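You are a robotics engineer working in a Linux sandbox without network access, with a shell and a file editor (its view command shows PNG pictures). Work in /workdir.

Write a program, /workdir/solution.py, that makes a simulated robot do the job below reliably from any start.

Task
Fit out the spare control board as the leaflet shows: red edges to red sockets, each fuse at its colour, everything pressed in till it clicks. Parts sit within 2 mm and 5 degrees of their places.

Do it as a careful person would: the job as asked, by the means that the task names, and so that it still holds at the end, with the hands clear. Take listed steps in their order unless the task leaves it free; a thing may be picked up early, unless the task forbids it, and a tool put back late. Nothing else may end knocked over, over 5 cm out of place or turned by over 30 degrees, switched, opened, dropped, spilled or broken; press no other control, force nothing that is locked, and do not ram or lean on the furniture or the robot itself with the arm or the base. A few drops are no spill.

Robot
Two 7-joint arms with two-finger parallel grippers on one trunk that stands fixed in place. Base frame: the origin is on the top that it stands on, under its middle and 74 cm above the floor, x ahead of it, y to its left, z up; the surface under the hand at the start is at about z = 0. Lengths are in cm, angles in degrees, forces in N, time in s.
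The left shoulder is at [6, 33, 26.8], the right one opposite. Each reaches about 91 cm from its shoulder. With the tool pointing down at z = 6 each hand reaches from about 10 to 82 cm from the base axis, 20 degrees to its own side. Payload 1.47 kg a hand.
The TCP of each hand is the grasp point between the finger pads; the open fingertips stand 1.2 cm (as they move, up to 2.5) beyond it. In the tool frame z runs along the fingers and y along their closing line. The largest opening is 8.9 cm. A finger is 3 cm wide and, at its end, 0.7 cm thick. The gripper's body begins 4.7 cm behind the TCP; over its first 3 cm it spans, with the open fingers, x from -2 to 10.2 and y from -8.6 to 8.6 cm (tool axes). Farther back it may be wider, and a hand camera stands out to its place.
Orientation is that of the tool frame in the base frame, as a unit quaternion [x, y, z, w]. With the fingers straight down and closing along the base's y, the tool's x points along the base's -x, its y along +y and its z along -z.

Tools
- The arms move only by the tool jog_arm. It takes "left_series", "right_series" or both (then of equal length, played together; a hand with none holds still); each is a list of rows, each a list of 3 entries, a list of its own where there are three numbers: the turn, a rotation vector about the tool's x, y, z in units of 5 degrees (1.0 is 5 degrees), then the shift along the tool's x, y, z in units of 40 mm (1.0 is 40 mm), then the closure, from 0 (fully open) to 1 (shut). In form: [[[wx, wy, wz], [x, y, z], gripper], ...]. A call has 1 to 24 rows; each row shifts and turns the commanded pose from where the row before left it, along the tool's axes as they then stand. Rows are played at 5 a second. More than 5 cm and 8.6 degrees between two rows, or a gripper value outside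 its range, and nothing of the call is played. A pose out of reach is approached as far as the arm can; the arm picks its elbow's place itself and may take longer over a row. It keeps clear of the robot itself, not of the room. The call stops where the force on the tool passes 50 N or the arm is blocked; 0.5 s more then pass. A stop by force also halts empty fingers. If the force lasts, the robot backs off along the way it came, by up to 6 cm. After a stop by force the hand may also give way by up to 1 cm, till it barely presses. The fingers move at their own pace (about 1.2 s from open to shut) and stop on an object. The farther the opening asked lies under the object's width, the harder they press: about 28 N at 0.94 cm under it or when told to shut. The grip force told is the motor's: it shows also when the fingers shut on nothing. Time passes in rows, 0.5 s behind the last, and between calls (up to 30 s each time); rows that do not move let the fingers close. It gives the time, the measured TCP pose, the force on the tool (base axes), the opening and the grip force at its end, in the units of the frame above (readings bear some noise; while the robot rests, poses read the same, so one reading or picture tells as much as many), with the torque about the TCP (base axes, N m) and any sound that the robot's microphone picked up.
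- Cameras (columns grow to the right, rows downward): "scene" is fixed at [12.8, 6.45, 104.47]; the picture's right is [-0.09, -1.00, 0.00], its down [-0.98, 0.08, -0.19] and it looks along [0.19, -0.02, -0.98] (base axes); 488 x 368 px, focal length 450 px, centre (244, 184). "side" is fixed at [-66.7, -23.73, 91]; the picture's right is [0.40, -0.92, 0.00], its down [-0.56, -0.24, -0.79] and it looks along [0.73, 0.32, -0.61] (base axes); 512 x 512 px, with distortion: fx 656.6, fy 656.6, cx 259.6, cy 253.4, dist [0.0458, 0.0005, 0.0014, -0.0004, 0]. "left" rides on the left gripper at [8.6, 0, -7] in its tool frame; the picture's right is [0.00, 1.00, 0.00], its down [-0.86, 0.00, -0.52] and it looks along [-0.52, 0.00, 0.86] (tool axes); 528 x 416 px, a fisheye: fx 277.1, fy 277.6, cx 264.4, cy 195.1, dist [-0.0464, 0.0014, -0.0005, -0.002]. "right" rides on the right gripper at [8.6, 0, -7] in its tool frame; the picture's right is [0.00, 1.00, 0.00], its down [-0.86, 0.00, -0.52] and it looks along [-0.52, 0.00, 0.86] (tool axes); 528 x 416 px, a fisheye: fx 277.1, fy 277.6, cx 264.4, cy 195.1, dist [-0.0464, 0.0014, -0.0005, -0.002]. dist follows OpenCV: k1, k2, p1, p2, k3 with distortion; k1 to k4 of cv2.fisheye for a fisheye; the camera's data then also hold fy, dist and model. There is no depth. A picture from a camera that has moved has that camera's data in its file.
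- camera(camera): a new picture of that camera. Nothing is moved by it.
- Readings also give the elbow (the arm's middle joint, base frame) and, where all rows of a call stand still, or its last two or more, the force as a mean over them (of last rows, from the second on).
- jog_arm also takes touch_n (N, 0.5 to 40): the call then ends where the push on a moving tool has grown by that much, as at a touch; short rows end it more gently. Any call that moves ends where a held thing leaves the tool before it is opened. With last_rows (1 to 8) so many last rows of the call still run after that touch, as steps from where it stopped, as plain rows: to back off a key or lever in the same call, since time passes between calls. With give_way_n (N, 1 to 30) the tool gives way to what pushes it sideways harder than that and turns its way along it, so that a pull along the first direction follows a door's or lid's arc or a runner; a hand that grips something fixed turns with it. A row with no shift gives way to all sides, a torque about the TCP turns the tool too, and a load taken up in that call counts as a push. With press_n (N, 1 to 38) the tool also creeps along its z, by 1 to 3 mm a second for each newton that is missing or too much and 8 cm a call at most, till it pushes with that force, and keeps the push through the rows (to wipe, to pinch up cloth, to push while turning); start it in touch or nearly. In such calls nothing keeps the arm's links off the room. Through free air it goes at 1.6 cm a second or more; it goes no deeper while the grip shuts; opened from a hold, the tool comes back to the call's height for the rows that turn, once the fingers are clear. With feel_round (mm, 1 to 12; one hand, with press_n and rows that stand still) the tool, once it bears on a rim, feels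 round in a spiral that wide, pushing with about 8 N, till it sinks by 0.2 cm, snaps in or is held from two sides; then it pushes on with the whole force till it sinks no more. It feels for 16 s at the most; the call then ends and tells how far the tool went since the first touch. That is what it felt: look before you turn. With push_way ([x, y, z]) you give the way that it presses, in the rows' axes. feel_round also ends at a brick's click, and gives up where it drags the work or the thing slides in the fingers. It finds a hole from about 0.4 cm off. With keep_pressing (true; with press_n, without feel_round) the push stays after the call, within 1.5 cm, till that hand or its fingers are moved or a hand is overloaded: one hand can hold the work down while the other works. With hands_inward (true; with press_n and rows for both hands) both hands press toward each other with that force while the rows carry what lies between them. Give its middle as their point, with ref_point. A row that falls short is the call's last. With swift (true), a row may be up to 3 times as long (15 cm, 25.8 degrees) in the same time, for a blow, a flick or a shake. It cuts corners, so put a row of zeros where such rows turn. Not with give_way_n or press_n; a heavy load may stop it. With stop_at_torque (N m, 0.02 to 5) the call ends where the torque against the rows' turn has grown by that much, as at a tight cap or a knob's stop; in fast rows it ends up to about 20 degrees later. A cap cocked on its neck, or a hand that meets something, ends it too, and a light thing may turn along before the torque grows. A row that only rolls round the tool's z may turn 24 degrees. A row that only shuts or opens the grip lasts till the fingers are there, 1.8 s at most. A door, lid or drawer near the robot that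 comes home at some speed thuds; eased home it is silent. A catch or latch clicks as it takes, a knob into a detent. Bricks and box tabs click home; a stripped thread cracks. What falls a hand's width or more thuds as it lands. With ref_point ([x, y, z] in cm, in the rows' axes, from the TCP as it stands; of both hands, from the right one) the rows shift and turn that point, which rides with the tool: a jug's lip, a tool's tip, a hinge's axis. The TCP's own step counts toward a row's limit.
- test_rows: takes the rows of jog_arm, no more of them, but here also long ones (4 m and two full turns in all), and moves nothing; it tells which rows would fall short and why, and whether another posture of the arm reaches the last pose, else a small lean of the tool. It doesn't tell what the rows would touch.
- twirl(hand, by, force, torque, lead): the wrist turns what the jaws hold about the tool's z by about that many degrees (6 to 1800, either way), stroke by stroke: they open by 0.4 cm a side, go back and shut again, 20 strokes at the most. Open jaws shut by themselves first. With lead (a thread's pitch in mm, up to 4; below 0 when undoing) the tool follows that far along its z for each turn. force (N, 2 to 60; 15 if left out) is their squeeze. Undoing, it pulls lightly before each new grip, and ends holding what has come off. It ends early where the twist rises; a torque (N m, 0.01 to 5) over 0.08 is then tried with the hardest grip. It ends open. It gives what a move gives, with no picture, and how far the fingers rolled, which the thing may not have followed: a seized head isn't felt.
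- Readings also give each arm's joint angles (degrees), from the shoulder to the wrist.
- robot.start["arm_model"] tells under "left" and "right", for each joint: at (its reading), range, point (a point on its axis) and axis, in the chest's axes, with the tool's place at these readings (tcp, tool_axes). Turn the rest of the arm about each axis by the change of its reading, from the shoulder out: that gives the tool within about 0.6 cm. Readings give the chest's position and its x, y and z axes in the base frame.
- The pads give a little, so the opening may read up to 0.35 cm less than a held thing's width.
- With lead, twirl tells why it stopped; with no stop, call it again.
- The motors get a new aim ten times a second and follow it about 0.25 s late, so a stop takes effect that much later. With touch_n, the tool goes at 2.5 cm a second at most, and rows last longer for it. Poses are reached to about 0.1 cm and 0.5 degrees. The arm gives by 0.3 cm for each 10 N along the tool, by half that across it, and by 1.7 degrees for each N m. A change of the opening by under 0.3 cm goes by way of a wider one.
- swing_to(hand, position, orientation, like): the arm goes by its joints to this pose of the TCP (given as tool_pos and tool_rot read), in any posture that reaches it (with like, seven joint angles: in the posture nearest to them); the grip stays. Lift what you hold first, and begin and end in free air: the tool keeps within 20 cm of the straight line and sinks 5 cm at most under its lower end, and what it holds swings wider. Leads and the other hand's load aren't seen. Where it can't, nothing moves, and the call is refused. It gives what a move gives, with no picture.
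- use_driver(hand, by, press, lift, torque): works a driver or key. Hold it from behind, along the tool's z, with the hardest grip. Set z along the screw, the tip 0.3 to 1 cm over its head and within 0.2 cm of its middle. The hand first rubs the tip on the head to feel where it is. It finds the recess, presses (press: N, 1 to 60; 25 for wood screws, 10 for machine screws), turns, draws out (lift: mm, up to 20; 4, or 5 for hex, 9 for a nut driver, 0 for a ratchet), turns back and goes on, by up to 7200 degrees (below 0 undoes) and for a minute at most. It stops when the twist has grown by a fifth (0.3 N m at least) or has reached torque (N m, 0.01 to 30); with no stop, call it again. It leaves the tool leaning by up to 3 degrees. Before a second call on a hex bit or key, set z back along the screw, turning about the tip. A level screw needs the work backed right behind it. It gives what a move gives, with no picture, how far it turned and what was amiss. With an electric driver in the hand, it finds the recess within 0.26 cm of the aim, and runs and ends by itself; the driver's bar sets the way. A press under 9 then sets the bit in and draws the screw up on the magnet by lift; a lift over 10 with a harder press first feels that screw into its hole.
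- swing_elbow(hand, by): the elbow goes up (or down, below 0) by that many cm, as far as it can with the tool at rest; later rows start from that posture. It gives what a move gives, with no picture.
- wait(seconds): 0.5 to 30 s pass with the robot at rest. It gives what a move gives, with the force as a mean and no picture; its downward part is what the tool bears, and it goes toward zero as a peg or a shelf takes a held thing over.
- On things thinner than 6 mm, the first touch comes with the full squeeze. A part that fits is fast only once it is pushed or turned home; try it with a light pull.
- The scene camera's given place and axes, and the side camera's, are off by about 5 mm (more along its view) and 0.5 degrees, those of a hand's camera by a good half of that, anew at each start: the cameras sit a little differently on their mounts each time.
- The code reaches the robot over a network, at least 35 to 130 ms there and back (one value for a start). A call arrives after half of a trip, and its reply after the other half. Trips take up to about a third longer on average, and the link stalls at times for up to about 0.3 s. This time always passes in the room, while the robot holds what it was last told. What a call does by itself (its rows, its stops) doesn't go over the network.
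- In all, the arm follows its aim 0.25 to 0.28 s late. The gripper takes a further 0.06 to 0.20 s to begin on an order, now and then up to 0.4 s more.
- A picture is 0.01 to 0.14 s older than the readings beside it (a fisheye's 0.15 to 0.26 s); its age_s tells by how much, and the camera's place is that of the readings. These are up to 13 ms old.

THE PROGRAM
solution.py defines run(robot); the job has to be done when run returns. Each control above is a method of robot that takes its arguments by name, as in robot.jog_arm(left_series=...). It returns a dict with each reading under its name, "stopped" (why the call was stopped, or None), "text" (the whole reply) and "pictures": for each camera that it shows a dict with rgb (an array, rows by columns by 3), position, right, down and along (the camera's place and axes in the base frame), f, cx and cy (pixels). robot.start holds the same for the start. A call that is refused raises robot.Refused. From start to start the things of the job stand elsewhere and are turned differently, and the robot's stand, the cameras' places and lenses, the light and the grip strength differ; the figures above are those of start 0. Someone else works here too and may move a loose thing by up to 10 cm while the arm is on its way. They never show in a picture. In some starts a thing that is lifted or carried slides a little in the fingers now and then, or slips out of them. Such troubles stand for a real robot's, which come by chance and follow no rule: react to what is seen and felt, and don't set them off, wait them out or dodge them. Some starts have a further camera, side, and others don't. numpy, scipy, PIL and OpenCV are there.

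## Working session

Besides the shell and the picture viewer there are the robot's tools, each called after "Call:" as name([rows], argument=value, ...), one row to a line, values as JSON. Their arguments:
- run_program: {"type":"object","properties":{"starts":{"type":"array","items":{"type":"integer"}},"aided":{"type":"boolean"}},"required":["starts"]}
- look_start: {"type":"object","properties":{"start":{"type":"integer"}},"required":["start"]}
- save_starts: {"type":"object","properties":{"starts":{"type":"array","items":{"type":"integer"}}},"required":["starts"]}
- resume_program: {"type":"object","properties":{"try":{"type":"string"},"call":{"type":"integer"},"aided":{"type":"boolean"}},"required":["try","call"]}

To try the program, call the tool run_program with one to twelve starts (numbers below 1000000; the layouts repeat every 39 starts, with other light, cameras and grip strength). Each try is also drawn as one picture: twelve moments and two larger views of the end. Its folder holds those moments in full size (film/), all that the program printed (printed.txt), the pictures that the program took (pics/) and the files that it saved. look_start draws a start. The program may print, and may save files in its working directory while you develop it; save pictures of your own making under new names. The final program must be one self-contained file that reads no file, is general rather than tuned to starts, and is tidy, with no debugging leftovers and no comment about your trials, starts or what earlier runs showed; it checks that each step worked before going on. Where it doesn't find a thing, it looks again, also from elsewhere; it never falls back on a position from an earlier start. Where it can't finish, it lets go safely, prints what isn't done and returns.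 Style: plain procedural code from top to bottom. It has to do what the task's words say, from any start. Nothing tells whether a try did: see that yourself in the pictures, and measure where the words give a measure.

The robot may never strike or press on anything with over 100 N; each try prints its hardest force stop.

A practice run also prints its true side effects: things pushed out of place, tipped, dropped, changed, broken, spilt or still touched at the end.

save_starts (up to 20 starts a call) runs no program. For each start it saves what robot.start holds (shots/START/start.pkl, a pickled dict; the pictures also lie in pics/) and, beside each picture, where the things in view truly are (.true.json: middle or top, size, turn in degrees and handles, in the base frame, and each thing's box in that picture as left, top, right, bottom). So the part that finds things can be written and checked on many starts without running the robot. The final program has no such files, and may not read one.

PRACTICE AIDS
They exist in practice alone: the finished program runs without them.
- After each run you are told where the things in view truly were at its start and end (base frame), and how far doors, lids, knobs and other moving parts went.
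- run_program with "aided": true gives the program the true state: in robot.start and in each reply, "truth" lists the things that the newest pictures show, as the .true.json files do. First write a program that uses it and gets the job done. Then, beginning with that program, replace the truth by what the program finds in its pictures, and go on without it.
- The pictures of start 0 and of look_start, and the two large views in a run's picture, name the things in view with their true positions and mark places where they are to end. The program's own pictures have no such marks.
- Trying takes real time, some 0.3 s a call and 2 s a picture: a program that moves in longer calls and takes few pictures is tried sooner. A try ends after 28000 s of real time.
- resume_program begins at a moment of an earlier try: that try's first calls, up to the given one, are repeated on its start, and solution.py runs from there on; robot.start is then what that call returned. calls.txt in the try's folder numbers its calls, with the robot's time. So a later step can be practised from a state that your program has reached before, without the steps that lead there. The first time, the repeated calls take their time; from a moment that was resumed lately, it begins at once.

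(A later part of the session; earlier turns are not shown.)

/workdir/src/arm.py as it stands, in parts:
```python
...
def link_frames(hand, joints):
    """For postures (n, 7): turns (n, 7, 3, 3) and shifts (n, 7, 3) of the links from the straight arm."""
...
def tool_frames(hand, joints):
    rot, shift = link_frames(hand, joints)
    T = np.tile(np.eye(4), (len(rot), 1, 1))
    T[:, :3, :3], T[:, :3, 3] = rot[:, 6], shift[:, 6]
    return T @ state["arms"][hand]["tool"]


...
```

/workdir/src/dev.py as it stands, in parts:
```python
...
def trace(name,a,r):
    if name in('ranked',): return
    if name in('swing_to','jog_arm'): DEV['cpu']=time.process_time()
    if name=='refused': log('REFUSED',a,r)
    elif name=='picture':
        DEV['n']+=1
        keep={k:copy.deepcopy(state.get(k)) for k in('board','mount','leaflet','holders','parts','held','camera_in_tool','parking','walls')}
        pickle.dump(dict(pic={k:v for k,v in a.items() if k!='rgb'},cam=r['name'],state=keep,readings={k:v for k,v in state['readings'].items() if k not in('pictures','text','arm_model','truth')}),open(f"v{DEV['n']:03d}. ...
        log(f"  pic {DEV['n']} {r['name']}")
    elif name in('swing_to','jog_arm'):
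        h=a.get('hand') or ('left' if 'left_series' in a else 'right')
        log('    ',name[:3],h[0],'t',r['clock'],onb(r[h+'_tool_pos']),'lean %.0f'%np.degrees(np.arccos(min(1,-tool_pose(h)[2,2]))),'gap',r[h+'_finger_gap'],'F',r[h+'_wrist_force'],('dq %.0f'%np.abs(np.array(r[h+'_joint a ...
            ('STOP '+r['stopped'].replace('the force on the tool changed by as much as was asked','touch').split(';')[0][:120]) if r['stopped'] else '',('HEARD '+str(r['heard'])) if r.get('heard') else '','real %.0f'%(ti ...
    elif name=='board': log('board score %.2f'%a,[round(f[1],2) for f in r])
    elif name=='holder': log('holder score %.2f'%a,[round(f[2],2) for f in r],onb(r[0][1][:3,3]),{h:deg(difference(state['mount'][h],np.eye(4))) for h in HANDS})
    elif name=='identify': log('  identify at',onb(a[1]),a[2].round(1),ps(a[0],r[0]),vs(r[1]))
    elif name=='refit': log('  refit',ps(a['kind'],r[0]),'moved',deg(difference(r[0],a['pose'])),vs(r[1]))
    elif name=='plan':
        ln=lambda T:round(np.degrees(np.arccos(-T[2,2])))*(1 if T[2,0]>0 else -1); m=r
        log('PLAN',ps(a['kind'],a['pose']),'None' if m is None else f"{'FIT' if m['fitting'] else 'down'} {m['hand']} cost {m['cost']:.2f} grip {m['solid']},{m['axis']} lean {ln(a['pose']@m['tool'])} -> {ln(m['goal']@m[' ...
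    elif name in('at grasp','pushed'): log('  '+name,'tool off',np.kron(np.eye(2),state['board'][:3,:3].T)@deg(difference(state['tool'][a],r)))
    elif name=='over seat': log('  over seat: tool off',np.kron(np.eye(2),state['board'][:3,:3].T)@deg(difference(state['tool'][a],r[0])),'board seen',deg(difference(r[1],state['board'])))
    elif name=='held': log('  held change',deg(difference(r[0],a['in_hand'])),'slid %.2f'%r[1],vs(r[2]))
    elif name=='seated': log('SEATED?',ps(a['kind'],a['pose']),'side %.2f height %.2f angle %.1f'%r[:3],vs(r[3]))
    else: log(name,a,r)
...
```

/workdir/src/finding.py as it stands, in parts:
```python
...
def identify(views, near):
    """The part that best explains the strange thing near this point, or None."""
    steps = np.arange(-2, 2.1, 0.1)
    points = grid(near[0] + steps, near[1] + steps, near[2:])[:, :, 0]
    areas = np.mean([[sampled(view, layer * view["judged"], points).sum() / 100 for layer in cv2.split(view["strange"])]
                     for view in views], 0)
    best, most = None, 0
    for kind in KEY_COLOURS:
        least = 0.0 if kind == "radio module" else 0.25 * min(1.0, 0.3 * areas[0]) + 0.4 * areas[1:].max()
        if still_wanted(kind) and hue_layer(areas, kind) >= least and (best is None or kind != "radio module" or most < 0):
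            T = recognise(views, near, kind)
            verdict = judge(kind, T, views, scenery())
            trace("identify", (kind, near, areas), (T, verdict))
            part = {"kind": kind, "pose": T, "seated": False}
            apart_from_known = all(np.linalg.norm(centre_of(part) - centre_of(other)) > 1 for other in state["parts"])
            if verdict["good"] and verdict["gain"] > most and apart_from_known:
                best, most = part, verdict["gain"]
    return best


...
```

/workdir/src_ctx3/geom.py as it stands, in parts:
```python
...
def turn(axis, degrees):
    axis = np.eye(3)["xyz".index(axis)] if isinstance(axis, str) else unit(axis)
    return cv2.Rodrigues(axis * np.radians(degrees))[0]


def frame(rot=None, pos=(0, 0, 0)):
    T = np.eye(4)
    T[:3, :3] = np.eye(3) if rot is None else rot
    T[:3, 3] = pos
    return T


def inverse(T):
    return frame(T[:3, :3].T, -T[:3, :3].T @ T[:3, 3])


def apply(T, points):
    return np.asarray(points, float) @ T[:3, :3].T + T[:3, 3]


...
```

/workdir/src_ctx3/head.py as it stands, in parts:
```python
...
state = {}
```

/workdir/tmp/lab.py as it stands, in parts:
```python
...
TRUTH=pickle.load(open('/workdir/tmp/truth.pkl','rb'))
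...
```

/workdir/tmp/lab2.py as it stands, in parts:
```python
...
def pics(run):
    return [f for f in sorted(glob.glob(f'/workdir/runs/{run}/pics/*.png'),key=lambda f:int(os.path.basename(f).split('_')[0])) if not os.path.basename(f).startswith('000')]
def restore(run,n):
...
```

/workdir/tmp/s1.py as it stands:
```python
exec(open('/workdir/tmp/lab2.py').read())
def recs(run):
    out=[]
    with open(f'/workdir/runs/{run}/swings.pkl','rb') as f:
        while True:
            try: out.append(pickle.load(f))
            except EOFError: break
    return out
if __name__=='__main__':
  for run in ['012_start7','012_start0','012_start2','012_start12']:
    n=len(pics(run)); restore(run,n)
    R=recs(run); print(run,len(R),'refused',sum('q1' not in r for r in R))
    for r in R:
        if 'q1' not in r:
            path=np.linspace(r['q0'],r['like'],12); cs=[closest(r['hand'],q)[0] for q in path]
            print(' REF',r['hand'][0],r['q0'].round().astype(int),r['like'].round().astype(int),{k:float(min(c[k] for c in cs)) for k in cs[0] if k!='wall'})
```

```bash
cd /workdir && cat > tmp/s3.py <<'E'
__name__='x'
exec(open('/workdir/tmp/s1.py').read())
rows=[]
for run in sorted(os.path.basename(p) for p in glob.glob('runs/01[23]_*')):
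    n=len(pics(run)); restore(run,n)
    R=recs(run)
    for r in R:
        h=r['hand']; rot,sh=link_frames(h,r['like']); el=(rot[0,3]@state['arms'][h]['points'][3]+sh[0,3])
        dev=-1 if 'q1' not in r else np.abs(r['q1']-r['like']).max()
        if r['like'][1]<-48 or r['like'][1]>72: rows.append((h,round(r['like'][1]),f"{run[4:]} {h[0]} {r['like'].round().astype(int)} el {el.round()} tool {tool_frames(h,r['like'])[0,:3,3].round()} dev {dev:.0f} {'<<<<' if dev<0 or dev>14 else ''}"))
for r in sorted(rows): print(r[2])
E
python tmp/s3.py
```

```text
start7 l [   9 -105  -67  175  -69  106 -122] el [-22.  42.  21.] tool [18. 47.  9.] dev 4 
start0 l [  89 -103  -92  175  -78   54  -19] el [11. 62. 20.] tool [20.  5. 17.] dev 5 
start0 l [ 131 -103  -61  155  -68  114 -149] el [29. 52. 23.] tool [24. 14. 14.] dev 5 
start0 l [ -11 -102   10   77   10   49  134] el [-23.  27.  26.] tool [-39.  12.  78.] dev 1 
start0 l [ 117 -102  -71  162  -71   93 -106] el [24. 57. 23.] tool [22. 11. 13.] dev 5 
start0 l [ 103 -100  -81  169  -73   71  -63] el [18. 60. 23.] tool [20.  8. 13.] dev 5 
start7 l [  15  -95  -54  164  -56  108 -120] el [-21.  45.  27.] tool [17. 50. 15.] dev 1 
start0 l [ 84 -94 -74 175 -61  57 -14] el [ 8. 63. 26.] tool [22.  9. 17.] dev 2 
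start12 l [147 -94 -53 173 -54  98  14] el [33. 45. 28.] tool [ 5. 15. 13.] dev 5 
start2 l [116 -93 -18 173   8  78 -75] el [20. 59. 30.] tool [-6. 17. 25.] dev 1 
start0 l [-10 -92  25  73  14  50 126] el [-23.  26.  30.] tool [-30.  -3.  78.] dev 1 
start7 l [140 -91 -47 174 -59 114 -34] el [31. 49. 30.] tool [15. 18. 13.] dev 5 
start7 l [  24  -90  -41  153  -44  112 -116] el [-19.  48.  31.] tool [18. 50. 23.] dev 1 
start2 l [117 -88 -39 173 -60  74 -68] el [22. 57. 32.] tool [15.  7. 21.] dev 4 
start0 l [ 135  -87  -48  140  -54  115 -149] el [29. 51. 32.] tool [27. 14. 24.] dev 2 
start0 l [-11 -87   7  89   6  53 138] el [-22.  27.  34.] tool [-12.  21.  88.] dev 1 
start7 l [  21  -87  -58  171  -57   94 -100] el [-20.  48.  31.] tool [22. 44. 11.] dev 2 
start0 l [ 79 -85 -57 175 -45  60  -9] el [ 5. 62. 32.] tool [21. 12. 17.] dev 3 
start7 l [144 -85 -38 162 -51 119 -35] el [31. 47. 34.] tool [17. 17. 20.] dev 5 
start7 l [  32  -84  -29  142  -33  117 -113] el [-17.  51.  34.] tool [18. 47. 31.] dev 0 
start0 l [ -9 -83  41  70  18  52 118] el [-22.  25.  34.] tool [-24. -15.  74.] dev 0 
start7 l [122 -79 -45 175 -54  96 -21] el [24. 55. 36.] tool [15. 18. 12.] dev 2 
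start7 l [147 -78 -29 150 -43 124 -37] el [31. 46. 37.] tool [17. 17. 27.] dev 4 
start0 l [ 142  -76  -35  124  -41  121 -149] el [29. 48. 38.] tool [24. 14. 36.] dev 3 
start0 l [ 74 -76 -40 175 -28  63  -4] el [ 2. 60. 38.] tool [19. 14. 17.] dev 0 
start2 l [ 54 -76  34 166  37  83 131] el [-12.  54.  38.] tool [ 3. 12. 19.] dev 1 
start0 l [ -8 -73  56  66  21  54 110] el [-20.  25.  38.] tool [-22. -23.  66.] dev 3 
start7 l [-102  -73   25  171   24   81    4] el [14.  7. 40.] tool [11. 50. 17.] dev 3 
start7 l [156 -73 -21 137 -35 132 -33] el [31. 42. 40.] tool [15. 18. 35.] dev 6 
start0 l [-11 -72   4 101   1  56 142] el [-20.  27.  41.] tool [15. 30. 84.] dev 1 
start7 l [   7  -71  -35  170  -34   79 -120] el [-20.  39.  40.] tool [23. 43. 16.] dev 1 
start7 l [ -3 -70   4 171   4  79 -26] el [-20.  31.  42.] tool [23. 32. 18.] dev 1 
start7 l [ 33 -70 -49 167 -45  81 -78] el [-14.  51.  40.] tool [26. 39. 14.] dev 2 
start7 l [108 -70 -45 175 -50  83  -5] el [18. 57. 40.] tool [16. 18. 11.] dev 4 
start0 l [  2 -69  96 115  37  45  56] el [-22.  29.  37.] tool [ -4. -22.  16.] dev 1 
start2 l [ 94 -69 -28 175 -27  73 -72] el [10. 58. 42.] tool [13. 16. 14.] dev 2 
start7 l [  15  -69  -37  141  -26  114 -124] el [-18.  43.  41.] tool [16. 48. 29.] dev 0 
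start0 l [ 69 -68 -22 175 -12  66   0] el [-1. 57. 42.] tool [16. 16. 16.] dev 2 
start2 l [  29  -68  -54  163  121  -46 -164] el [-15.  50.  40.] tool [28. 48. 14.] dev 1 
start2 l [-138  -68   22  171   21   76  -84] el [26. 17. 42.] tool [-2. 50. 16.] dev 3 
start7 l [-65 -68  -4 169  -4  79 122] el [-5. 10. 43.] tool [12. 49. 19.] dev 1 
start7 l [129 -68 -75 143 -47  91  60] el [27. 50. 39.] tool [24. 13. 13.] dev 6 
start0 l [ -1 -67  88  97  33  49  72] el [-21.  27.  38.] tool [-12. -28.  29.] dev 0 
start12 l [ 135  -67  -19  166  -18   80 -137] el [25. 50. 43.] tool [-1. 15. 20.] dev 2 
start0 l [  5 -66  37  69 -17  -3  64] el [-19.  32.  43.] tool [-39.   2.  92.] dev 3 
start0 l [ -4 -66  80  80  29  52  87] el [-20.  26.  40.] tool [-18. -30.  44.] dev 3 
start0 l [ 11 -66  21  73 -11  -6  47] el [-19.  36.  43.] tool [-35.  19.  99.] dev 1 
start0 l [ 17 -66   5  76  -5 -10  30] el [-18.  40.  43.] tool [-29.  37. 103.] dev 10 
start0 l [ 23 -66 -12  79  -4 -13  18] el [-16.  44.  43.] tool [-21.  56. 102.] dev 5 
start7 l [112 -66 -67 145 -41  88  40] el [20. 55. 41.] tool [27. 16. 16.] dev 5 
start0 l [ -1 -65  52  66 -24   1  82] el [-19.  28.  42.] tool [-41. -12.  82.] dev 3 
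start0 l [ -7 -65  68  63 -30   4  99] el [-19.  25.  41.] tool [-42. -23.  71.] dev 1 
start0 l [ -8 -65  71  63  26  56 102] el [-19.  25.  41.] tool [-25. -28.  58.] dev 1 
start7 l [  61  -65  -45  175  -44   69 -116] el [-3. 57. 42.] tool [24. 25. 10.] dev 1 
start7 l [140 -65 -21 139 -31 120 -29] el [26. 47. 44.] tool [14. 17. 33.] dev 5 
start0 l [ -5 -64 107 109  17  50  76] el [-20.  26.  38.] tool [ -3. -21.  11.] dev 0 
start12 l [  92  -64    5  176    5   68 -158] el [ 6. 57. 44.] tool [ 4. 15. 14.] dev 1 
start2 l [-120  -64   29  169   14   69  -62] el [20. 13. 44.] tool [ 1. 54. 18.] dev 4 
start7 l [ 95 -64 -58 148 -36  85  21] el [13. 58. 42.] tool [28. 19. 19.] dev 4 
start7 l [-43 -64  47 159  42  79 147] el [-9. 13. 43.] tool [31. 28. 18.] dev 1 
start0 l [ 130  -63  -52  128  -31  115 -154] el [25. 49. 43.] tool [24. 16. 29.] dev 2 
start12 l [ -63  -63  -17  170  -24   71 -101] el [-6. 12. 45.] tool [ 7. 54. 17.] dev 1 
start12 l [ 72 -63  -9 170  -8  73 126] el [-1. 56. 45.] tool [15. 16. 17.] dev 1 
start2 l [  33  -63  -37  162  101  -25 -159] el [-12.  49.  44.] tool [41. 45. 27.] dev 1 
start7 l [ 78 -63 -50 151 -31  83   1] el [ 5. 58. 43.] tool [29. 23. 20.] dev 3 
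start0 l [ 104  -62  -53  170  -25   76 -112] el [16. 56. 43.] tool [ 9. 18. 12.] dev 2 
start7 l [ 95 -62 -45 175 -47  70  11] el [12. 57. 44.] tool [18. 18. 10.] dev 1 
start7 l [-25 -62 -15 153 -15  87 -57] el [-16.  24.  45.] tool [19. 49. 27.] dev 1 
start0 l [  72  -61   23  171   21   70 -166] el [-3. 55. 45.] tool [ 4. 13. 15.] dev 2 
start12 l [-39 -61 -24 163 -22  77 -70] el [-14.  20.  45.] tool [14. 53. 20.] dev 0 
start7 l [ 61 -61 -42 154 -26  80 -18] el [-3. 55. 44.] tool [29. 26. 22.] dev 3 
start0 l [ -1 -60  79  71 -28  23 104] el [-19.  28.  43.] tool [-34. -26.  65.] dev 3 
start12 l [  25  -60   -5  167   -4   73 -107] el [-14.  43.  46.] tool [25. 26. 19.] dev 1 
start2 l [-103  -60   36  166    8   61  -40] el [14. 11. 45.] tool [ 7. 58. 19.] dev 3 
start7 l [  5 -60 -17 168 -16  72 -64] el [-17.  37.  46.] tool [26. 38. 17.] dev 0 
start0 l [  71  -59   20  158   18   80 -166] el [-3. 54. 46.] tool [ 3. 12. 23.] dev 3 
start0 l [  72  -59   18  158   16   80 -165] el [-2. 54. 46.] tool [ 3. 12. 23.] dev 2 
start0 l [ -20  -59   48  165   62   72 -101] el [-15.  21.  45.] tool [28. 15. 14.] dev 3 
start0 l [ 53 -59  -1 174  -1  65 -82] el [-7. 51. 47.] tool [18. 18. 14.] dev 1 
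start0 l [ 64 -59  -5 175   4  69   5] el [-3. 53. 46.] tool [12. 17. 14.] dev 1 
start0 l [-13 -59 118 103  -3  55  97] el [-19.  23.  40.] tool [ -3. -21.   9.] dev 3 
start12 l [ 23 -59  -2 171  -2  68 -52] el [-15.  42.  46.] tool [24. 26. 16.] dev 0 
start2 l [  24  -59  -48  164  133  -55 -146] el [-14.  46.  45.] tool [21. 47. 13.] dev 1 
start7 l [ 44 -59 -33 157 -21  77 -38] el [-9. 51. 45.] tool [29. 29. 22.] dev 1 
start7 l [-106  -59   13  131   11  107    6] el [13. 12. 46.] tool [11. 50. 39.] dev 2 
start7 l [-110  -59   14  131   12  107    4] el [15. 12. 46.] tool [11. 50. 39.] dev 4 
start0 l [  78  -58   -6  169   -9   66 -125] el [ 2. 55. 47.] tool [14. 13. 17.] dev 0 
start12 l [  18  -58  -31  162  -27   74 -132] el [-15.  43.  46.] tool [28. 40. 19.] dev 0 
start2 l [  21  -58    0  165    1   75 -153] el [-15.  41.  47.] tool [24. 26. 19.] dev 2 
start36 l [  1 -58   1 175 -20  71 114] el [-16.  33.  47.] tool [23. 40. 14.] dev 0 
start7 l [ 27 -58 -25 159 -16  74 -57] el [-13.  45.  46.] tool [29. 32. 21.] dev 1 
start7 l [-40 -58  -1 172  -1  66  73] el [-11.  19.  47.] tool [21. 46. 15.] dev 0 
start7 l [-42 -58  18 173  17  65  44] el [-9. 17. 47.] tool [24. 42. 14.] dev 1 
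start0 l [  69  -57   16  145   14   91 -165] el [-3. 53. 47.] tool [ 3. 12. 30.] dev 2 
start0 l [  70  -57   15  145   13   91 -165] el [-3. 53. 47.] tool [ 3. 12. 30.] dev 2 
start2 l [  37  -57  -20  160   81   -3 -154] el [-10.  48.  47.] tool [46. 28. 38.] dev 5 
start2 l [ 55 -57 -26 175 -25  62 -22] el [-5. 52. 47.] tool [23. 22. 12.] dev 2 
start2 l [-34 -57  67 154  55  70 -66] el [-11.  16.  45.] tool [31. 16. 12.] dev 4 
start2 l [-85 -57  43 164   2  54 -17] el [ 8. 10. 46.] tool [18. 59. 21.] dev 3 
start7 l [123 -57 -21 141 -27 107 -25] el [20. 50. 47.] tool [14. 15. 31.] dev 0 
start0 l [ 156  -56 -105  108  -11  100  -85] el [31. 39. 42.] tool [27.  7. 16.] dev 2 
start0 l [-12 -56   2 113  -4  60 147] el [-15.  28.  47.] tool [34. 39. 68.] dev 1 
start0 l [138 -56 -73 137 -28 104  42] el [27. 45. 45.] tool [19. 16. 18.] dev 6 
start0 l [144 -56 -84 127 -23 103  -1] el [28. 43. 44.] tool [21. 12. 18.] dev 3 
start0 l [150 -56 -95 118 -17 101 -43] el [30. 41. 43.] tool [23.  9. 17.] dev 0 
start2 l [  17  -56   26  176   25   60 -169] el [-15.  37.  47.] tool [22. 21. 11.] dev 3 
start7 l [ 10 -56 -17 162 -11  71 -77] el [-15.  38.  47.] tool [29. 35. 20.] dev 0 
start0 l [  65  -55   14  132   12  102 -167] el [-4. 52. 48.] tool [ 4. 13. 37.] dev 2 
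start0 l [  68  -55   12  133   10  101 -165] el [-3. 52. 48.] tool [ 4. 13. 37.] dev 2 
start0 l [ 44 -55  14 169  16  60 -77] el [-10.  47.  48.] tool [18. 12. 17.] dev 1 
start0 l [120 -55 -42 166 -45 108 168] el [20. 50. 47.] tool [20. 25. 15.] dev 6 
start0 l [126 -55 -52 156 -40 106 126] el [22. 49. 46.] tool [19. 22. 16.] dev 2 
start0 l [132 -55 -63 147 -34 105  84] el [25. 47. 45.] tool [18. 19. 17.] dev 3 
start12 l [  2 -55  14 173  12  61 -38] el [-15.  33.  48.] tool [26. 28. 14.] dev 2 
start7 l [ -8 -55  -8 165  -5  68 -96] el [-15.  31.  48.] tool [27. 39. 19.] dev 1 
start0 l [  6 -54  90  78 -26  41 110] el [-18.  30.  44.] tool [-29. -26.  54.] dev 1 
start0 l [ 23 -54  -8  94  16  -1 -16] el [-13.  42.  48.] tool [ 16.  41. 102.] dev 2 
start0 l [-20 -54 129  97 -23  60 117] el [-17.  20.  41.] tool [ -5. -22.  10.] dev 0 
start2 l [-117  -54   18  163   18   78  -93] el [17. 15. 48.] tool [ 5. 52. 18.] dev 2 
start7 l [ 81 -54 -46 175 -43  58  27] el [ 6. 55. 47.] tool [21. 18.  9.] dev 1 
start0 l [  77  -53   -7  176  -11   55 -125] el [ 2. 53. 49.] tool [14. 13. 12.] dev 0 
start0 l [ 122  -53  -69  131  -23  111 -156] el [22. 49. 46.] tool [23. 20. 22.] dev 1 
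start0 l [ 165  -53 -121   98   -2   99 -131] el [31. 35. 43.] tool [32.  5. 14.] dev 5 
start2 l [-68 -53  50 161  -4  47   5] el [ 2. 12. 47.] tool [30. 54. 21.] dev 2 
start7 l [  -2  -53  -45  140  -18  111 -135] el [-15.  36.  47.] tool [13. 48. 26.] dev 1 
start7 l [ -25  -53    0  168    0   65 -116] el [-12.  25.  49.] tool [26. 42. 17.] dev 0 
start0 l [ -4 -52 115  92 -23  59 115] el [-18.  27.  43.] tool [-17. -24.  25.] dev 0 
start12 l [ 30 -52  -4 161  -2  82 -62] el [-11.  43.  49.] tool [22. 25. 19.] dev 0 
start7 l [  52  -52  -29  173  -26   59 -142] el [-5. 51. 48.] tool [25. 23. 12.] dev 1 
start7 l [ 46 -52 -40 162 -33  68 -56] el [-6. 50. 48.] tool [30. 31. 15.] dev 2 
start0 l [  76  -51  -22  167   -6   69 -131] el [ 3. 52. 49.] tool [14. 15. 15.] dev 1 
start2 l [  41  -51   -4  159   61   18 -150] el [-8. 46. 49.] tool [37.  8. 38.] dev 2 
start0 l [ 35 -50  29 164  33  55 -72] el [-12.  42.  49.] tool [18.  7. 18.] dev 1 
start0 l [ 59 -50  12 174  21  72  10] el [-5. 49. 50.] tool [ 7. 18. 11.] dev 1 
start2 l [  18  -50  -42  164  145  -63 -128] el [-12.  42.  49.] tool [14. 44. 14.] dev 1 
start7 l [-49 -50  39 169  36  52 -16] el [-4. 16. 49.] tool [31. 40. 13.] dev 1 
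start7 l [106 -50 -20 144 -24  95 -21] el [13. 51. 50.] tool [16. 13. 28.] dev 4 
start7 l [116 -50 -58 141 -37  86  79] el [19. 50. 48.] tool [27. 12. 19.] dev 2 
start0 l [ 54 -49   3 169  20  43 -65] el [-5. 48. 50.] tool [20.  6. 19.] dev 0 
start12 l [-86 -49  41 157  47  57 126] el [ 8. 13. 49.] tool [32. 54. 20.] dev 2 
start2 l [ 83 -49 -12 163 -10  66 130] el [ 5. 52. 50.] tool [14. 11. 18.] dev 4 
start2 l [-50 -49  57 159 -11  39  28] el [-4. 14. 48.] tool [40. 43. 21.] dev 1 
start7 l [  89  -49  -23  161  -14   70 -130] el [ 8. 52. 50.] tool [15. 12. 18.] dev 1 
start7 l [ -9 -49  12 163  10  66 -14] el [-12.  29.  50.] tool [29. 32. 18.] dev 0 
start7 l [ 126  -49  -87  160 -168  -26   78] el [23. 48. 46.] tool [ 5.  7. 15.] dev 5 
start7 l [119 -49 -61 145 -45  71 110] el [20. 49. 48.] tool [28.  7. 17.] dev 5 
start0 l [  79  -48  -23  169  -12   60 -130] el [ 4. 52. 50.] tool [16. 13. 13.] dev 1 
start2 l [ -84   73   90  133  -26  107 -116] el [14. 60. 35.] tool [26. 29. 14.] dev 0 
start0 l [  60   77 -135   92   70  133  125] el [23. 11. 37.] tool [50. 28. 38.] dev 4 
start2 l [-53  80 113 162 -67  98 120] el [27. 53. 34.] tool [21. 15. 10.] dev 2 
start2 l [-60  97 115 170 -67 101 108] el [25. 56. 25.] tool [17. 16. 10.] dev -1 <<<<
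start0 l [  67  102 -127  117   84  128  123] el [22.  8. 24.] tool [50. 28. 21.] dev 4 
start0 l [  70  107 -121  122   90  125  124] el [20.  8. 21.] tool [50. 28. 16.] dev 5 
start36 r [  24 -108   55  167   59  115  -84] el [-22. -41.  21.] tool [  4. -14.  14.] dev 5 
start7 r [ 162 -103  -74  129  -90  111  -77] el [ 35. -37.  22.] tool [29.  3.  9.] dev 6 
start36 r [  23 -101   48  165   53  102  -81] el [-23. -41.  25.] tool [  8. -12.  18.] dev 1 
start36 r [ 21 -97  45 158  48 113 -83] el [-23. -40.  27.] tool [  3. -13.  20.] dev 4 
start36 r [ 20 -96  42 163  48  91 -80] el [-23. -40.  28.] tool [ 12. -10.  22.] dev 2 
start7 r [145 -93 -60 130 -81 104 -80] el [ 33. -46.  28.] tool [38. -3. 22.] dev 5 
start36 r [ 15 -92  35 149  39 116 -86] el [-23. -38.  30.] tool [  4. -14.  26.] dev 1 
start2 r [-49 -87  -6 123  -3 110 -60] el [-13. -11.  34.] tool [  7. -39.  49.] dev 146 <<<<
start7 r [127 -82 -46 130 -72  98 -82] el [ 26. -54.  34.] tool [ 42. -11.  34.] dev 5 
start7 r [150 -82 -67 138 -73  91 -87] el [ 33. -43.  33.] tool [26.  1. 18.] dev 5 
start2 r [-47 -80 -10 139  10 106  42] el [-14. -13.  37.] tool [ 15. -40.  41.] dev 34 <<<<
start36 r [ 19 -79  43 157  51  85 -73] el [-22. -39.  36.] tool [11. -6. 23.] dev 3 
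start0 r [ -8 -77  53 162 -86 -39 121] el [-21. -25.  36.] tool [25.  1. 24.] dev 1 
start36 r [ -1 -74 -11 136  66  66 -42] el [-21. -34.  40.] tool [ 26. -23.  66.] dev 1 
start36 r [ 19 -74  32 148  47 100 -92] el [-20. -39.  39.] tool [ 6. -7. 29.] dev 3 
start0 r [ -11  -72   60  160 -103  -57  130] el [-20. -23.  38.] tool [17. -4. 14.] dev 0 
start12 r [111 -72 -26 162 162 -20  49] el [ 18. -57.  40.] tool [ 7. -3. 30.] dev 0 
start2 r [-48 -72 -33 108  -1  70  82] el [-14. -15.  40.] tool [ -7. -59.  66.] dev 47 <<<<
start7 r [109 -72 -32 130 -62  92 -85] el [ 17. -57.  40.] tool [ 39. -16.  43.] dev 21 <<<<
start0 r [ -17  -70   39  160 -117  -57  120] el [-18. -22.  41.] tool [ 23. -10.  21.] dev 1 
start0 r [ -19  -70   11  162 -115  -37  103] el [-18. -23.  41.] tool [ 34. -19.  36.] dev 1 
start0 r [ -19  -70   25  161 -115  -47  111] el [-18. -23.  41.] tool [ 30. -13.  29.] dev 1 
start0 r [ -15  -69   66  159 -119  -78  138] el [-18. -21.  39.] tool [  8. -13.  11.] dev 2 
start0 r [ -16  -69   53  160 -118  -68  129] el [-18. -22.  40.] tool [ 15. -10.  15.] dev 1 
start0 r [-26 -67   7  97  33 103  84] el [-16. -22.  43.] tool [ 18. -18.  65.] dev 1 
start36 r [-17 -67 -18 119  63  57 -17] el [-18. -27.  43.] tool [ 23. -40.  78.] dev 1 
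start7 r [  59  -67  -81  149  -70   75 -169] el [ -3. -58.  39.] tool [ 37. -46.   8.] dev 2 
start7 r [139 -67 -58 147 -59  77 -97] el [ 29. -46.  41.] tool [20. -1. 20.] dev 4 
start2 r [-64 -64 -27 112  -2  73  95] el [ -7. -12.  44.] tool [ -5. -59.  62.] dev 1 
start36 r [ 14 -64 -10 141  54  67 -55] el [-17. -40.  44.] tool [ 30. -17.  54.] dev 1 
start36 r [ 18 -63  43 151  54  78 -67] el [-18. -37.  44.] tool [11. -1. 24.] dev 2 
start7 r [ 91 -62 -19 130 -53  86 -88] el [  8. -57.  45.] tool [ 35. -17.  48.] dev 3 
start0 r [  4 -61  53 160 -64 -17 106] el [-18. -31.  44.] tool [25.  6. 28.] dev 8 
start36 r [-32 -61 -25 102  61  48   7] el [-15. -22.  45.] tool [  9. -53.  88.] dev 0 
start2 r [-16 -60  16 113  -9 110  -7] el [-15. -25.  46.] tool [ 21. -33.  52.] dev 0 
start0 r [-50 -59  91 132  12  79 108] el [ -6. -10.  42.] tool [ 34. -20.  16.] dev 0 
start36 r [ 21 -59  23 121  30  50 110] el [-16. -39.  46.] tool [20.  1. 63.] dev 48 <<<<
start7 r [-150  -59 -116   98   49  -37   75] el [ 26. -16.  40.] tool [33. 34. 15.] dev 1 
start0 r [-28 -58  -8  75  43  59 129] el [-14. -23.  47.] tool [  7. -29.  98.] dev 0 
start0 r [-47 -58  84 129   7  85 105] el [ -7. -11.  43.] tool [ 34. -20.  21.] dev 0 
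start12 r [ 97 -58   4 169   3  69 115] el [  8. -55.  47.] tool [  2. -13.  17.] dev 3 
start2 r [-55 -58 -22 115  45 136 -32] el [ -8. -16.  46.] tool [ 13. -32.  56.] dev 1 
start2 r [-64 -58  -5 100  49 113  61] el [ -4. -13.  47.] tool [ 24. -32.  66.] dev 3 
start7 r [-150  -58 -113   84   54  -31   72] el [ 26. -16.  41.] tool [40. 37. 25.] dev 1 
start0 r [ -3 -57   7 154 -97 -24  87] el [-16. -31.  47.] tool [ 38. -14.  44.] dev 0 
start2 r [-36 -57   8 110  38  89  25] el [-11. -20.  47.] tool [ 32. -27.  62.] dev 1 
start36 r [ 24 -57  30 146  54  83 -96] el [-15. -39.  47.] tool [ 9.  0. 31.] dev 0 
start7 r [-148  -57 -120   95   72  -44   56] el [ 26. -15.  41.] tool [37. 28. 11.] dev 1 
start0 r [-43 -56 -11  80  46  54 133] el [-10. -19.  48.] tool [  9. -36.  97.] dev 0 
start2 r [-81 -56 -22 116  -2  76 107] el [  1. -12.  47.] tool [ -7. -60.  57.] dev 1 
start7 r [-151  -56 -111   71   59  -24   71] el [ 26. -16.  42.] tool [46. 38. 35.] dev 1 
start0 r [-17 -55   3  81  21  77 140] el [-14. -27.  48.] tool [ 20. -25.  84.] dev 1 
start0 r [-34 -55 -13  84   5 124 -43] el [-12. -22.  48.] tool [  8. -41.  63.] dev 2 
start12 r [  89  -55  -25  168  -23   65 -136] el [  8. -54.  48.] tool [ 16. -13.  15.] dev 0 
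start7 r [  59  -55  -67  152  -54   68 -160] el [ -2. -55.  45.] tool [ 37. -39.  13.] dev 2 
start0 r [-112  -54   -7   95  -38  110   95] el [ 13. -14.  48.] tool [-16. -34.  63.] dev 0 
start0 r [-41 -54  76 137  14  75 110] el [ -8. -14.  45.] tool [ 34. -20.  19.] dev 0 
start0 r [-58 -54 -28 118  21 116 120] el [ -7. -17.  48.] tool [ 11. -47.  48.] dev 2 
start0 r [-59 -54 -14  85  49  48 137] el [ -6. -16.  48.] tool [  7. -44.  96.] dev 1 
start0 r [-84 -54 -12 101  14 124  31] el [  3. -13.  48.] tool [  7. -43.  55.] dev 1 
start36 r [ -35  -54   27  176   36   74 -152] el [-10. -19.  48.] tool [ 22. -31.  10.] dev 4 
start36 r [ 28 -54 -10 146  43  69 -69] el [-12. -43.  48.] tool [ 29. -11.  40.] dev 1 
start36 r [-48 -54 -32  86  59  39  31] el [-10. -19.  48.] tool [-11. -54.  95.] dev 0 
start7 r [-146  -54 -124   91   96  -51   36] el [ 25. -15.  42.] tool [36. 21.  9.] dev 0 
start7 r [-151  -54 -108   57   63  -17   69] el [ 25. -17.  43.] tool [52. 36. 47.] dev 5 
start2 r [ 64 -53  17 165  14  67  47] el [ -4. -51.  49.] tool [  9. -11.  18.] dev 1 
start0 r [ -5 -52  14  87   0  94 152] el [-14. -30.  49.] tool [ 24. -23.  71.] dev 2 
start0 r [-60 -52 -17 106  68 142 -36] el [ -5. -16.  49.] tool [ 15. -26.  64.] dev 4 
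start0 r [-74 -52 -17  91  52  42 140] el [ -1. -14.  49.] tool [ -0. -50.  94.] dev 1 
start36 r [ 11 -52  38 162  32  85   0] el [-15. -34.  48.] tool [ 15. -17.  15.] dev 1 
start7 r [ 129  -52  -49  156  -45   63 -106] el [ 22. -47.  47.] tool [14. -3. 17.] dev 3 
start7 r [ 73 -52  -5 130 -44  80 -90] el [  1. -52.  49.] tool [ 32. -14.  49.] dev 2 
start7 r [-150  -52  -95   53   62  -33   76] el [ 24. -17.  45.] tool [51. 31. 56.] dev 0 
start0 r [  33  -51   11  167    9   64 -137] el [-11. -43.  49.] tool [ 22. -17.  16.] dev 0 
start12 r [ 92 -51   4 129   3 102 113] el [  6. -53.  49.] tool [  2. -13.  39.] dev 5 
start12 r [ 96 -51   2 129   2 101 115] el [  8. -52.  49.] tool [  2. -13.  39.] dev 5 
start2 r [ 84 -51   5 166   5  65  21] el [  4. -52.  49.] tool [  6. -11.  17.] dev 2 
start2 r [-47 -51   5  85  44  92  62] el [ -7. -19.  49.] tool [ 29. -26.  77.] dev 1 
start2 r [-79 -51 -20 102  47 100  55] el [  0. -14.  49.] tool [ 14. -50.  69.] dev 3 
start7 r [-144  -51 -127   88  119  -58   17] el [ 24. -15.  43.] tool [32. 15.  8.] dev 1 
start7 r [ 44 -50  11 161   9  69 162] el [ -9. -46.  50.] tool [ 19. -13.  20.] dev 3 
start7 r [-150  -50  -80   47   63  -49   77] el [ 22. -17.  46.] tool [49. 25. 61.] dev 2 
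start0 r [  6 -49  25  93 -22 112 163] el [-13. -33.  50.] tool [ 21. -25.  62.] dev 0 
start0 r [ 37 -49  35 166  30  61 -94] el [-11. -42.  49.] tool [ 14. -10.  14.] dev 2 
start0 r [-32 -49  62 143  17  71 112] el [ -9. -18.  48.] tool [ 34. -21.  20.] dev 1 
start7 r [-149  -49  -64   40   64  -65   79] el [ 21. -18.  48.] tool [47. 19. 63.] dev 3 
start2 r [ 14 -48   3 139   2  89  63] el [-12. -37.  50.] tool [ 28. -25.  33.] dev 1 
start2 r [ 65 -48  -3 176  -3  53 -64] el [ -2. -50.  50.] tool [ 16. -14.  11.] dev 1 
start2 r [-77 -48 -24 130  -8 113  99] el [ -0. -15.  50.] tool [ -1. -49.  35.] dev 1 
start2 r [-98 -48 -17 120  -3  79 119] el [  7. -14.  50.] tool [-10. -60.  49.] dev 0 
start7 r [-143  -48 -130   84  141  -66   -2] el [ 23. -15.  44.] tool [26. 11. 10.] dev 1 
start7 r [-124   72 -147  107   29   35   67] el [-11. -53.  40.] tool [-22. -10.  78.] dev 2 
start7 r [-143   75 -155  136   19   37   48] el [-17. -47.  39.] tool [11. -1. 62.] dev 1 
start7 r [-163   77 -128  157  101   64  -18] el [-22. -37.  37.] tool [ 9.  9. 31.] dev 5 
start7 r [-141   78 -156  122   20   34   55] el [-17. -49.  37.] tool [-1. -6. 75.] dev 3 
start7 r [-149   82 -131  161   87   25  -46] el [-21. -44.  34.] tool [16.  3. 41.] dev 3 
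start7 r [-141   83 -158  107   24   31   60] el [-17. -49.  35.] tool [-15. -16.  85.] dev 3 
start7 r [-146   84 -142  159   71    5  -36] el [-20. -46.  34.] tool [18. -4. 56.] dev 50 <<<<
start0 r [  38   86  101   57  -93  101 -147] el [ 26. -11.  30.] tool [30. 31. 11.] dev 6 
start7 r [-165   93 -123  161  106   69  -32] el [-24. -36.  28.] tool [ 9.  8. 30.] dev 17 <<<<
start7 r [-168  109 -118  166  111   75  -47] el [-23. -35.  20.] tool [11.  7. 29.] dev 29 <<<<
```

```bash
cd /workdir && grep -n -B7 -A2 "STOP the force\|STOP .*50\|STOP .*block" runs/011_start36/log.txt | cut -c1-230 | head -50; echo; grep -n "MOVED\|STOP" runs/011_start0/log.txt | grep -v touch | cut -c1-200 | head; grep -n -B9 "STOP" runs/011_start7/log.txt | grep -B9 "swi.*STOP" | cut -c1-200 | head -24
```

```text
385-     jog l t 571.4 [-34.16  12.38   3.55] lean 35 gap 1.38 F [0.3, -7.3, 12.9]    real 784
386-     jog l t 572.2 [-34.24  12.32   3.58] lean 35 gap 1.38 F [0.1, -4.8, 13.0]    real 785
387-     swi l t 573.4 [-34.12  12.37   8.51] lean 35 gap 1.38 F [0.6, 0.0, -0.4] dq 1   real 788
388-     swi l t 575.5 [-46.7  -22.15   7.09] lean 35 gap 1.38 F [-0.1, 0.2, -0.7] dq 2   real 792
389-     swi l t 578.0 [-35.    17.04  10.5 ] lean 44 gap 1.38 F [-0.3, 0.9, -0.8] dq 1   real 797
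390-     swi l t 580.4 [-18.71  27.81  29.34] lean 49 gap 1.38 F [-0.3, -1.1, 0.4] dq 1   real 802
391-     swi l t 582.6 [-14.89  13.53   8.03] lean 98 gap 1.38 F [0.0, 1.3, 0.1] dq 2   real 807
392:     jog l t 583.6 [-14.93  13.56   8.03] lean 98 gap 1.38 F [0.1, 0.6, -0.2]  STOP stopped in row 1 (left hand): the arm was blocked (forearm on something outside); the commanded pose is now the measured one  real 809
393-  pic 74 left
394-  held change [ 0.28 -0.01  0.04  0.02  0.56 -0.23] slid 0.20 sh 0.64 fi 0.43 hue 0.94 lead -0.27 g 190 bad
395:     jog l t 586.2 [-15.1   13.75   7.73] lean 97 gap 1.38 F [-0.3, -0.5, -0.1]  STOP stopped in row 6 (left hand): the arm was blocked (forearm on something outside); the commanded pose is now the measured one  real 817
396-     jog l t 587.4 [-15.09  13.76   7.73] lean 97 gap 2.2 F [-0.6, -0.6, -0.2]    real 817
397-     jog l t 590.0 [-15.02  13.56  12.66] lean 97 gap 2.2 F [0.6, -0.2, 0.6]    real 819

77:     jog l t 128.6 [-7.69  2.44  6.76] lean 65 gap 1.39 F [0.3, -0.1, 0.8]  STOP stopped in row 3 (left hand): the force on the tool changed by as much as was asked; the commanded pose now lies on 
81:     jog l t 130.6 [-7.73  2.49  6.86] lean 65 gap 1.39 F [-0.8, 0.8, 1.0]  STOP stopped in row 2 (left hand): the force on the tool changed by as much as was asked; the commanded pose now lies on 
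85:     jog l t 132.7 [-7.76  2.57  6.9 ] lean 66 gap 1.39 F [0.8, -2.3, 3.4]  STOP stopped in row 2 (left hand): the force on the tool changed by as much as was asked; the commanded pose now lies on 
93:     swi l t 142.2 [-11.4    5.49   9.75] lean 81 gap 1.39 F [1.0, 0.2, 1.1] dq 4 STOP stopped (left hand): the arm was blocked; the commanded pose is now the measured one  real 168
94:     jog l t 143.2 [-11.43   5.45   9.42] lean 81 gap 1.39 F [-0.1, -0.9, 0.8]  STOP stopped in row 2 (left hand): the force on the tool changed by as much as was asked; the commanded pose now lies
97:     jog l t 145.1 [-11.42   5.45   9.42] lean 81 gap 1.39 F [-0.3, 0.6, 0.3]  STOP stopped in row 2 (left hand): the force on the tool changed by as much as was asked; the commanded pose now lies 
257-     jog l t 343.4 [-21.03  -3.73   4.77] lean 15 gap 2.21 F [-0.1, -0.1, 0.0]    real 385
258-  at grasp tool off [ 0.32 -0.03 -0.1   0.05 -0.35 -0.15]
259-     jog l t 344.6 [-21.12  -3.76   4.78] lean 15 gap 1.38 F [0.6, 0.5, 0.4]    real 387
260-     jog l t 347.1 [-21.06  -3.68   9.78] lean 15 gap 1.38 F [-0.2, -0.1, -0.2]    real 391
261-REFUSED [  4.86  20.77 -23.44 135.84 -90.5   41.87  86.47] it found no way there; nothing moved
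262-     jog l t 348.7 [-21.06  -3.68   9.78] lean 15 gap 1.38 F [1.3, 0.7, -0.5]    real 394
263-     jog l t 349.5 [-21.06  -3.68   9.78] lean 15 gap 1.38 F [-0.7, 0.0, 0.4]    real 395
264-     swi l t 351.1 [-21.05  -3.67  31.75] lean 15 gap 1.38 F [-0.1, -0.2, 0.4] dq 1   real 397
265-     swi l t 352.8 [-17.37  22.75  19.73] lean 38 gap 1.38 F [-0.4, 0.1, 0.6] dq 3   real 400
266:     swi l t 354.4 [-16.88  27.05  13.49] lean 35 gap 1.38 F [0.2, 0.5, 0.3] dq 41 STOP stopped (left hand): the force on the tool passed its limit at 50 N (the readings are from after the stop); 
```

```bash
cd /workdir && cat > tmp/t2.py <<'E'
exec(open('/workdir/tmp/lab.py').read())
print(type(TRUTH),list(TRUTH.keys())[:3]); t=TRUTH[0]; print(t[0] if isinstance(t,list) else list(t.items())[:1])
E
python tmp/t2.py | cut -c1-600
```

```text
<class 'dict'> [0, 1, 2]
{'name': 'axis driver', 'centre': [43.5, 8.3, 1.1], 'size': [1.5, 2.0, 2.2], 'yaw': -58.0, 'tilt': 0, 'foot_top_z': [0.0, 2.2], 'box': [324, 257, 332, 270]}
```

```bash
cd /workdir && cat > tmp/t2.py <<'E'
exec(open('/workdir/tmp/lab.py').read())
for s in range(39):
    T=TRUTH[s]; L=[t for t in T if t['name']=='leaflet']
    if not L: print(s,'no leaflet',len(T)); continue
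    L=L[0]; yaw=-90 if L['yaw']>-112 else -135
    B=frame(turn('z',yaw),L['centre'])@frame(None,[0,-30.9,-L['centre'][2]]); o=[]
    for t in T:
        p=apply(inverse(B),t['centre'])
        if abs(p[0])<11.5 and abs(p[1])<8: o.append(f"{t['name'].split()[0]} {p.round(1)} t{t['tilt']}")
    print(s,yaw,B[:2,3].round(),o)
E
python tmp/t2.py | cut -c1-200
```

```text
0 -135 [34. 17.] []
1 -135 [33. 20.] ['host [ 8.8 -5.2  1.1] t1', 'fan [-7.5 -5.3  2. ] t2']
2 -135 [31. 18.] ['extruder [-5.2 -7.8  1.1] t0']
3 -90 [30. 17.] []
4 -135 [33. 20.] ['blade [ 6.8 -7.3  0.3] t90']
5 -135 [30. 13.] ['terminal [-2.7 -7.6  1.1] t0']
6 -135 [34. 17.] ['axis [-9.2 -3.3  1.7] t0']
7 -90 [26. 24.] ['axis [ 6.6 -6.5  1.1] t0', 'axis [-10.1   4.    1.7] t0']
8 -90 [32. 16.] []
9 -90 [32. 16.] ['radio [11.   7.   0.7] t1']
10 -90 [31. 25.] []
11 -135 [37. 20.] ['blade [ 9.3 -7.2  0.5] t103']
12 -90 [18. 21.] ['axis [ 9.6 -2.2  1.7] t0', 'radio [2.5 7.7 1. ] t41']
13 -135 [27. 12.] []
14 -135 [32. 16.] []
15 -90 [32. 16.] []
16 -90 [32. 14.] ['host [-10.   -7.5   1.3] t7']
17 -135 [32. 18.] ['terminal [ 8.1 -5.6  1.1] t0']
18 -90 [32. 19.] []
19 -90 [31. 17.] ['blade [ 3.9 -5.1  0.9] t90']
20 -90 [28. 21.] ['axis [-11.2  -2.4   1.1] t0']
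21 -135 [37. 23.] ['axis [-6.2  1.3  0.7] t100']
22 -135 [32. 16.] []
23 -135 [34. 17.] []
24 -90 [32. 15.] ['extruder [-5.2  7.3  1.7] t0']
25 -135 [27. 10.] []
26 -135 [37. 22.] ['axis [ 0.1 -6.7  0.7] t100']
27 -135 [36. 20.] ['host [ 3.5 -7.1  1.3] t7']
28 -90 [32. 16.] ['blade [ 8.7 -5.   1.5] t12']
29 -90 [32. 23.] []
30 -90 [32. 16.] []
31 -90 [32. 10.] ['blade [ 4.7 -2.6  0.3] t90']
32 -135 [27. 10.] []
33 -90 [32. 16.] []
34 -135 [35. 18.] []
35 -135 [34. 18.] ['axis [-6.2 -4.7  1.1] t0']
36 -135 [34. 17.] ['radio [-1.1 -7.4  1. ] t25']
37 -90 [32. 16.] ['radio [ 3.2 -7.2  1. ] t41']
38 -90 [30. 10.] []
```

```bash
cd /workdir && grep -h "identify.*radio" runs/01[01]_*/log.txt | sed 's/identify at//; s/radio module//' | grep -v " bad" | cut -c1-210 | head -40; grep -h "identify" runs/01[01]_*/log.txt | grep -v radio | grep "err" | sed 's/.*\] \([a-z]* [a-z]*\) \[.*tilt/\1 tilt/' | sort | awk '{print}' | head -70
```

```text
   [ 3.2  13.    0.69] [7.6 0.  0.6 0.  2.8 0.  2.6 0.  0.2]  [ 3.17 14.34  2.81] up [-0.53 -0.42  0.73] sh 0.83 fi 0.27 hue 0.48 lead 0.39 g 182 GOOD
   [ 4.4  13.8   0.69] [8.5 0.  1.  0.  3.7 0.  2.9 0.  0.5]  [ 4.05 13.76  1.57] up [-0.03 -0.3   0.95] sh 0.53 fi 0.33 hue 0.50 lead 0.04 g 0 GOOD
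   [-1.6  13.4   0.69] [5.6 0.  1.2 0.  2.3 0.  1.2 0.  0.5]  [-1.42 15.23  1.93] up [0.09 0.12 0.99] sh 0.87 fi 0.52 hue 0.50 lead 0.13 g 207 GOOD
axis driver tilt 0] sh 0.85 fi 0.69 hue 0.94 lead 0.60 g 602 GOOD
axis driver tilt 0] sh 0.87 fi 0.67 hue 0.93 lead 0.82 g 365 GOOD
axis driver tilt 0] sh 0.89 fi 0.75 hue 0.94 lead 0.85 g 699 GOOD
axis driver tilt 0] sh 0.92 fi 0.73 hue 0.94 lead 0.45 g 651 GOOD
axis driver tilt 0] sh 0.92 fi 0.73 hue 0.94 lead 0.77 g 1196 GOOD
axis driver tilt 0] sh 0.92 fi 0.77 hue 0.93 lead 0.88 g 1002 GOOD
axis driver tilt 0] sh 0.92 fi 0.79 hue 0.94 lead 0.64 g 1383 GOOD
axis driver tilt 0] sh 0.94 fi 0.77 hue 0.94 lead 0.73 g 982 GOOD
axis driver tilt 100] sh 0.93 fi 0.82 hue 0.90 lead 0.82 g 894 GOOD
extruder driver tilt 0] sh 0.78 fi 0.65 hue 0.94 lead 0.54 g 418 GOOD
extruder driver tilt 0] sh 0.88 fi 0.69 hue 0.94 lead 0.84 g 701 GOOD
extruder driver tilt 0] sh 0.91 fi 0.76 hue 0.94 lead 0.56 g 803 GOOD
fan bridge tilt 0] sh -0.04 fi -1.16 hue 0.95 lead 0.00 g -46 bad
fan bridge tilt 0] sh -0.15 fi -0.33 hue 0.72 lead 0.00 g -477 bad
fan bridge tilt 0] sh -0.18 fi -0.44 hue 0.95 lead 0.00 g -52 bad
fan bridge tilt 0] sh -0.18 fi -1.20 hue 0.95 lead 0.00 g -246 bad
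fan bridge tilt 0] sh -0.22 fi -1.69 hue 0.91 lead 0.00 g -99 bad
fan bridge tilt 0] sh -0.25 fi -0.44 hue 0.72 lead 0.00 g -702 bad
fan bridge tilt 0] sh -0.25 fi -0.78 hue 0.94 lead 0.00 g -132 bad
fan bridge tilt 0] sh -0.26 fi -0.37 hue 0.94 lead 0.00 g -194 bad
fan bridge tilt 0] sh -0.80 fi -0.16 hue 0.92 lead 0.00 g -48 bad
fan bridge tilt 0] sh -1.27 fi -0.73 hue 0.88 lead 0.00 g -2808 bad
fan bridge tilt 0] sh 0.46 fi -0.22 hue 0.94 lead 0.00 g 216 bad
fan bridge tilt 0] sh 0.83 fi 0.64 hue 0.86 lead 0.00 g 9994 GOOD
host module tilt 0] sh 0.89 fi 0.70 hue 0.87 lead 0.66 g 2398 GOOD
yellow fuse tilt 90] sh 0.89 fi 0.75 hue 0.95 lead 0.00 g 318 GOOD
```

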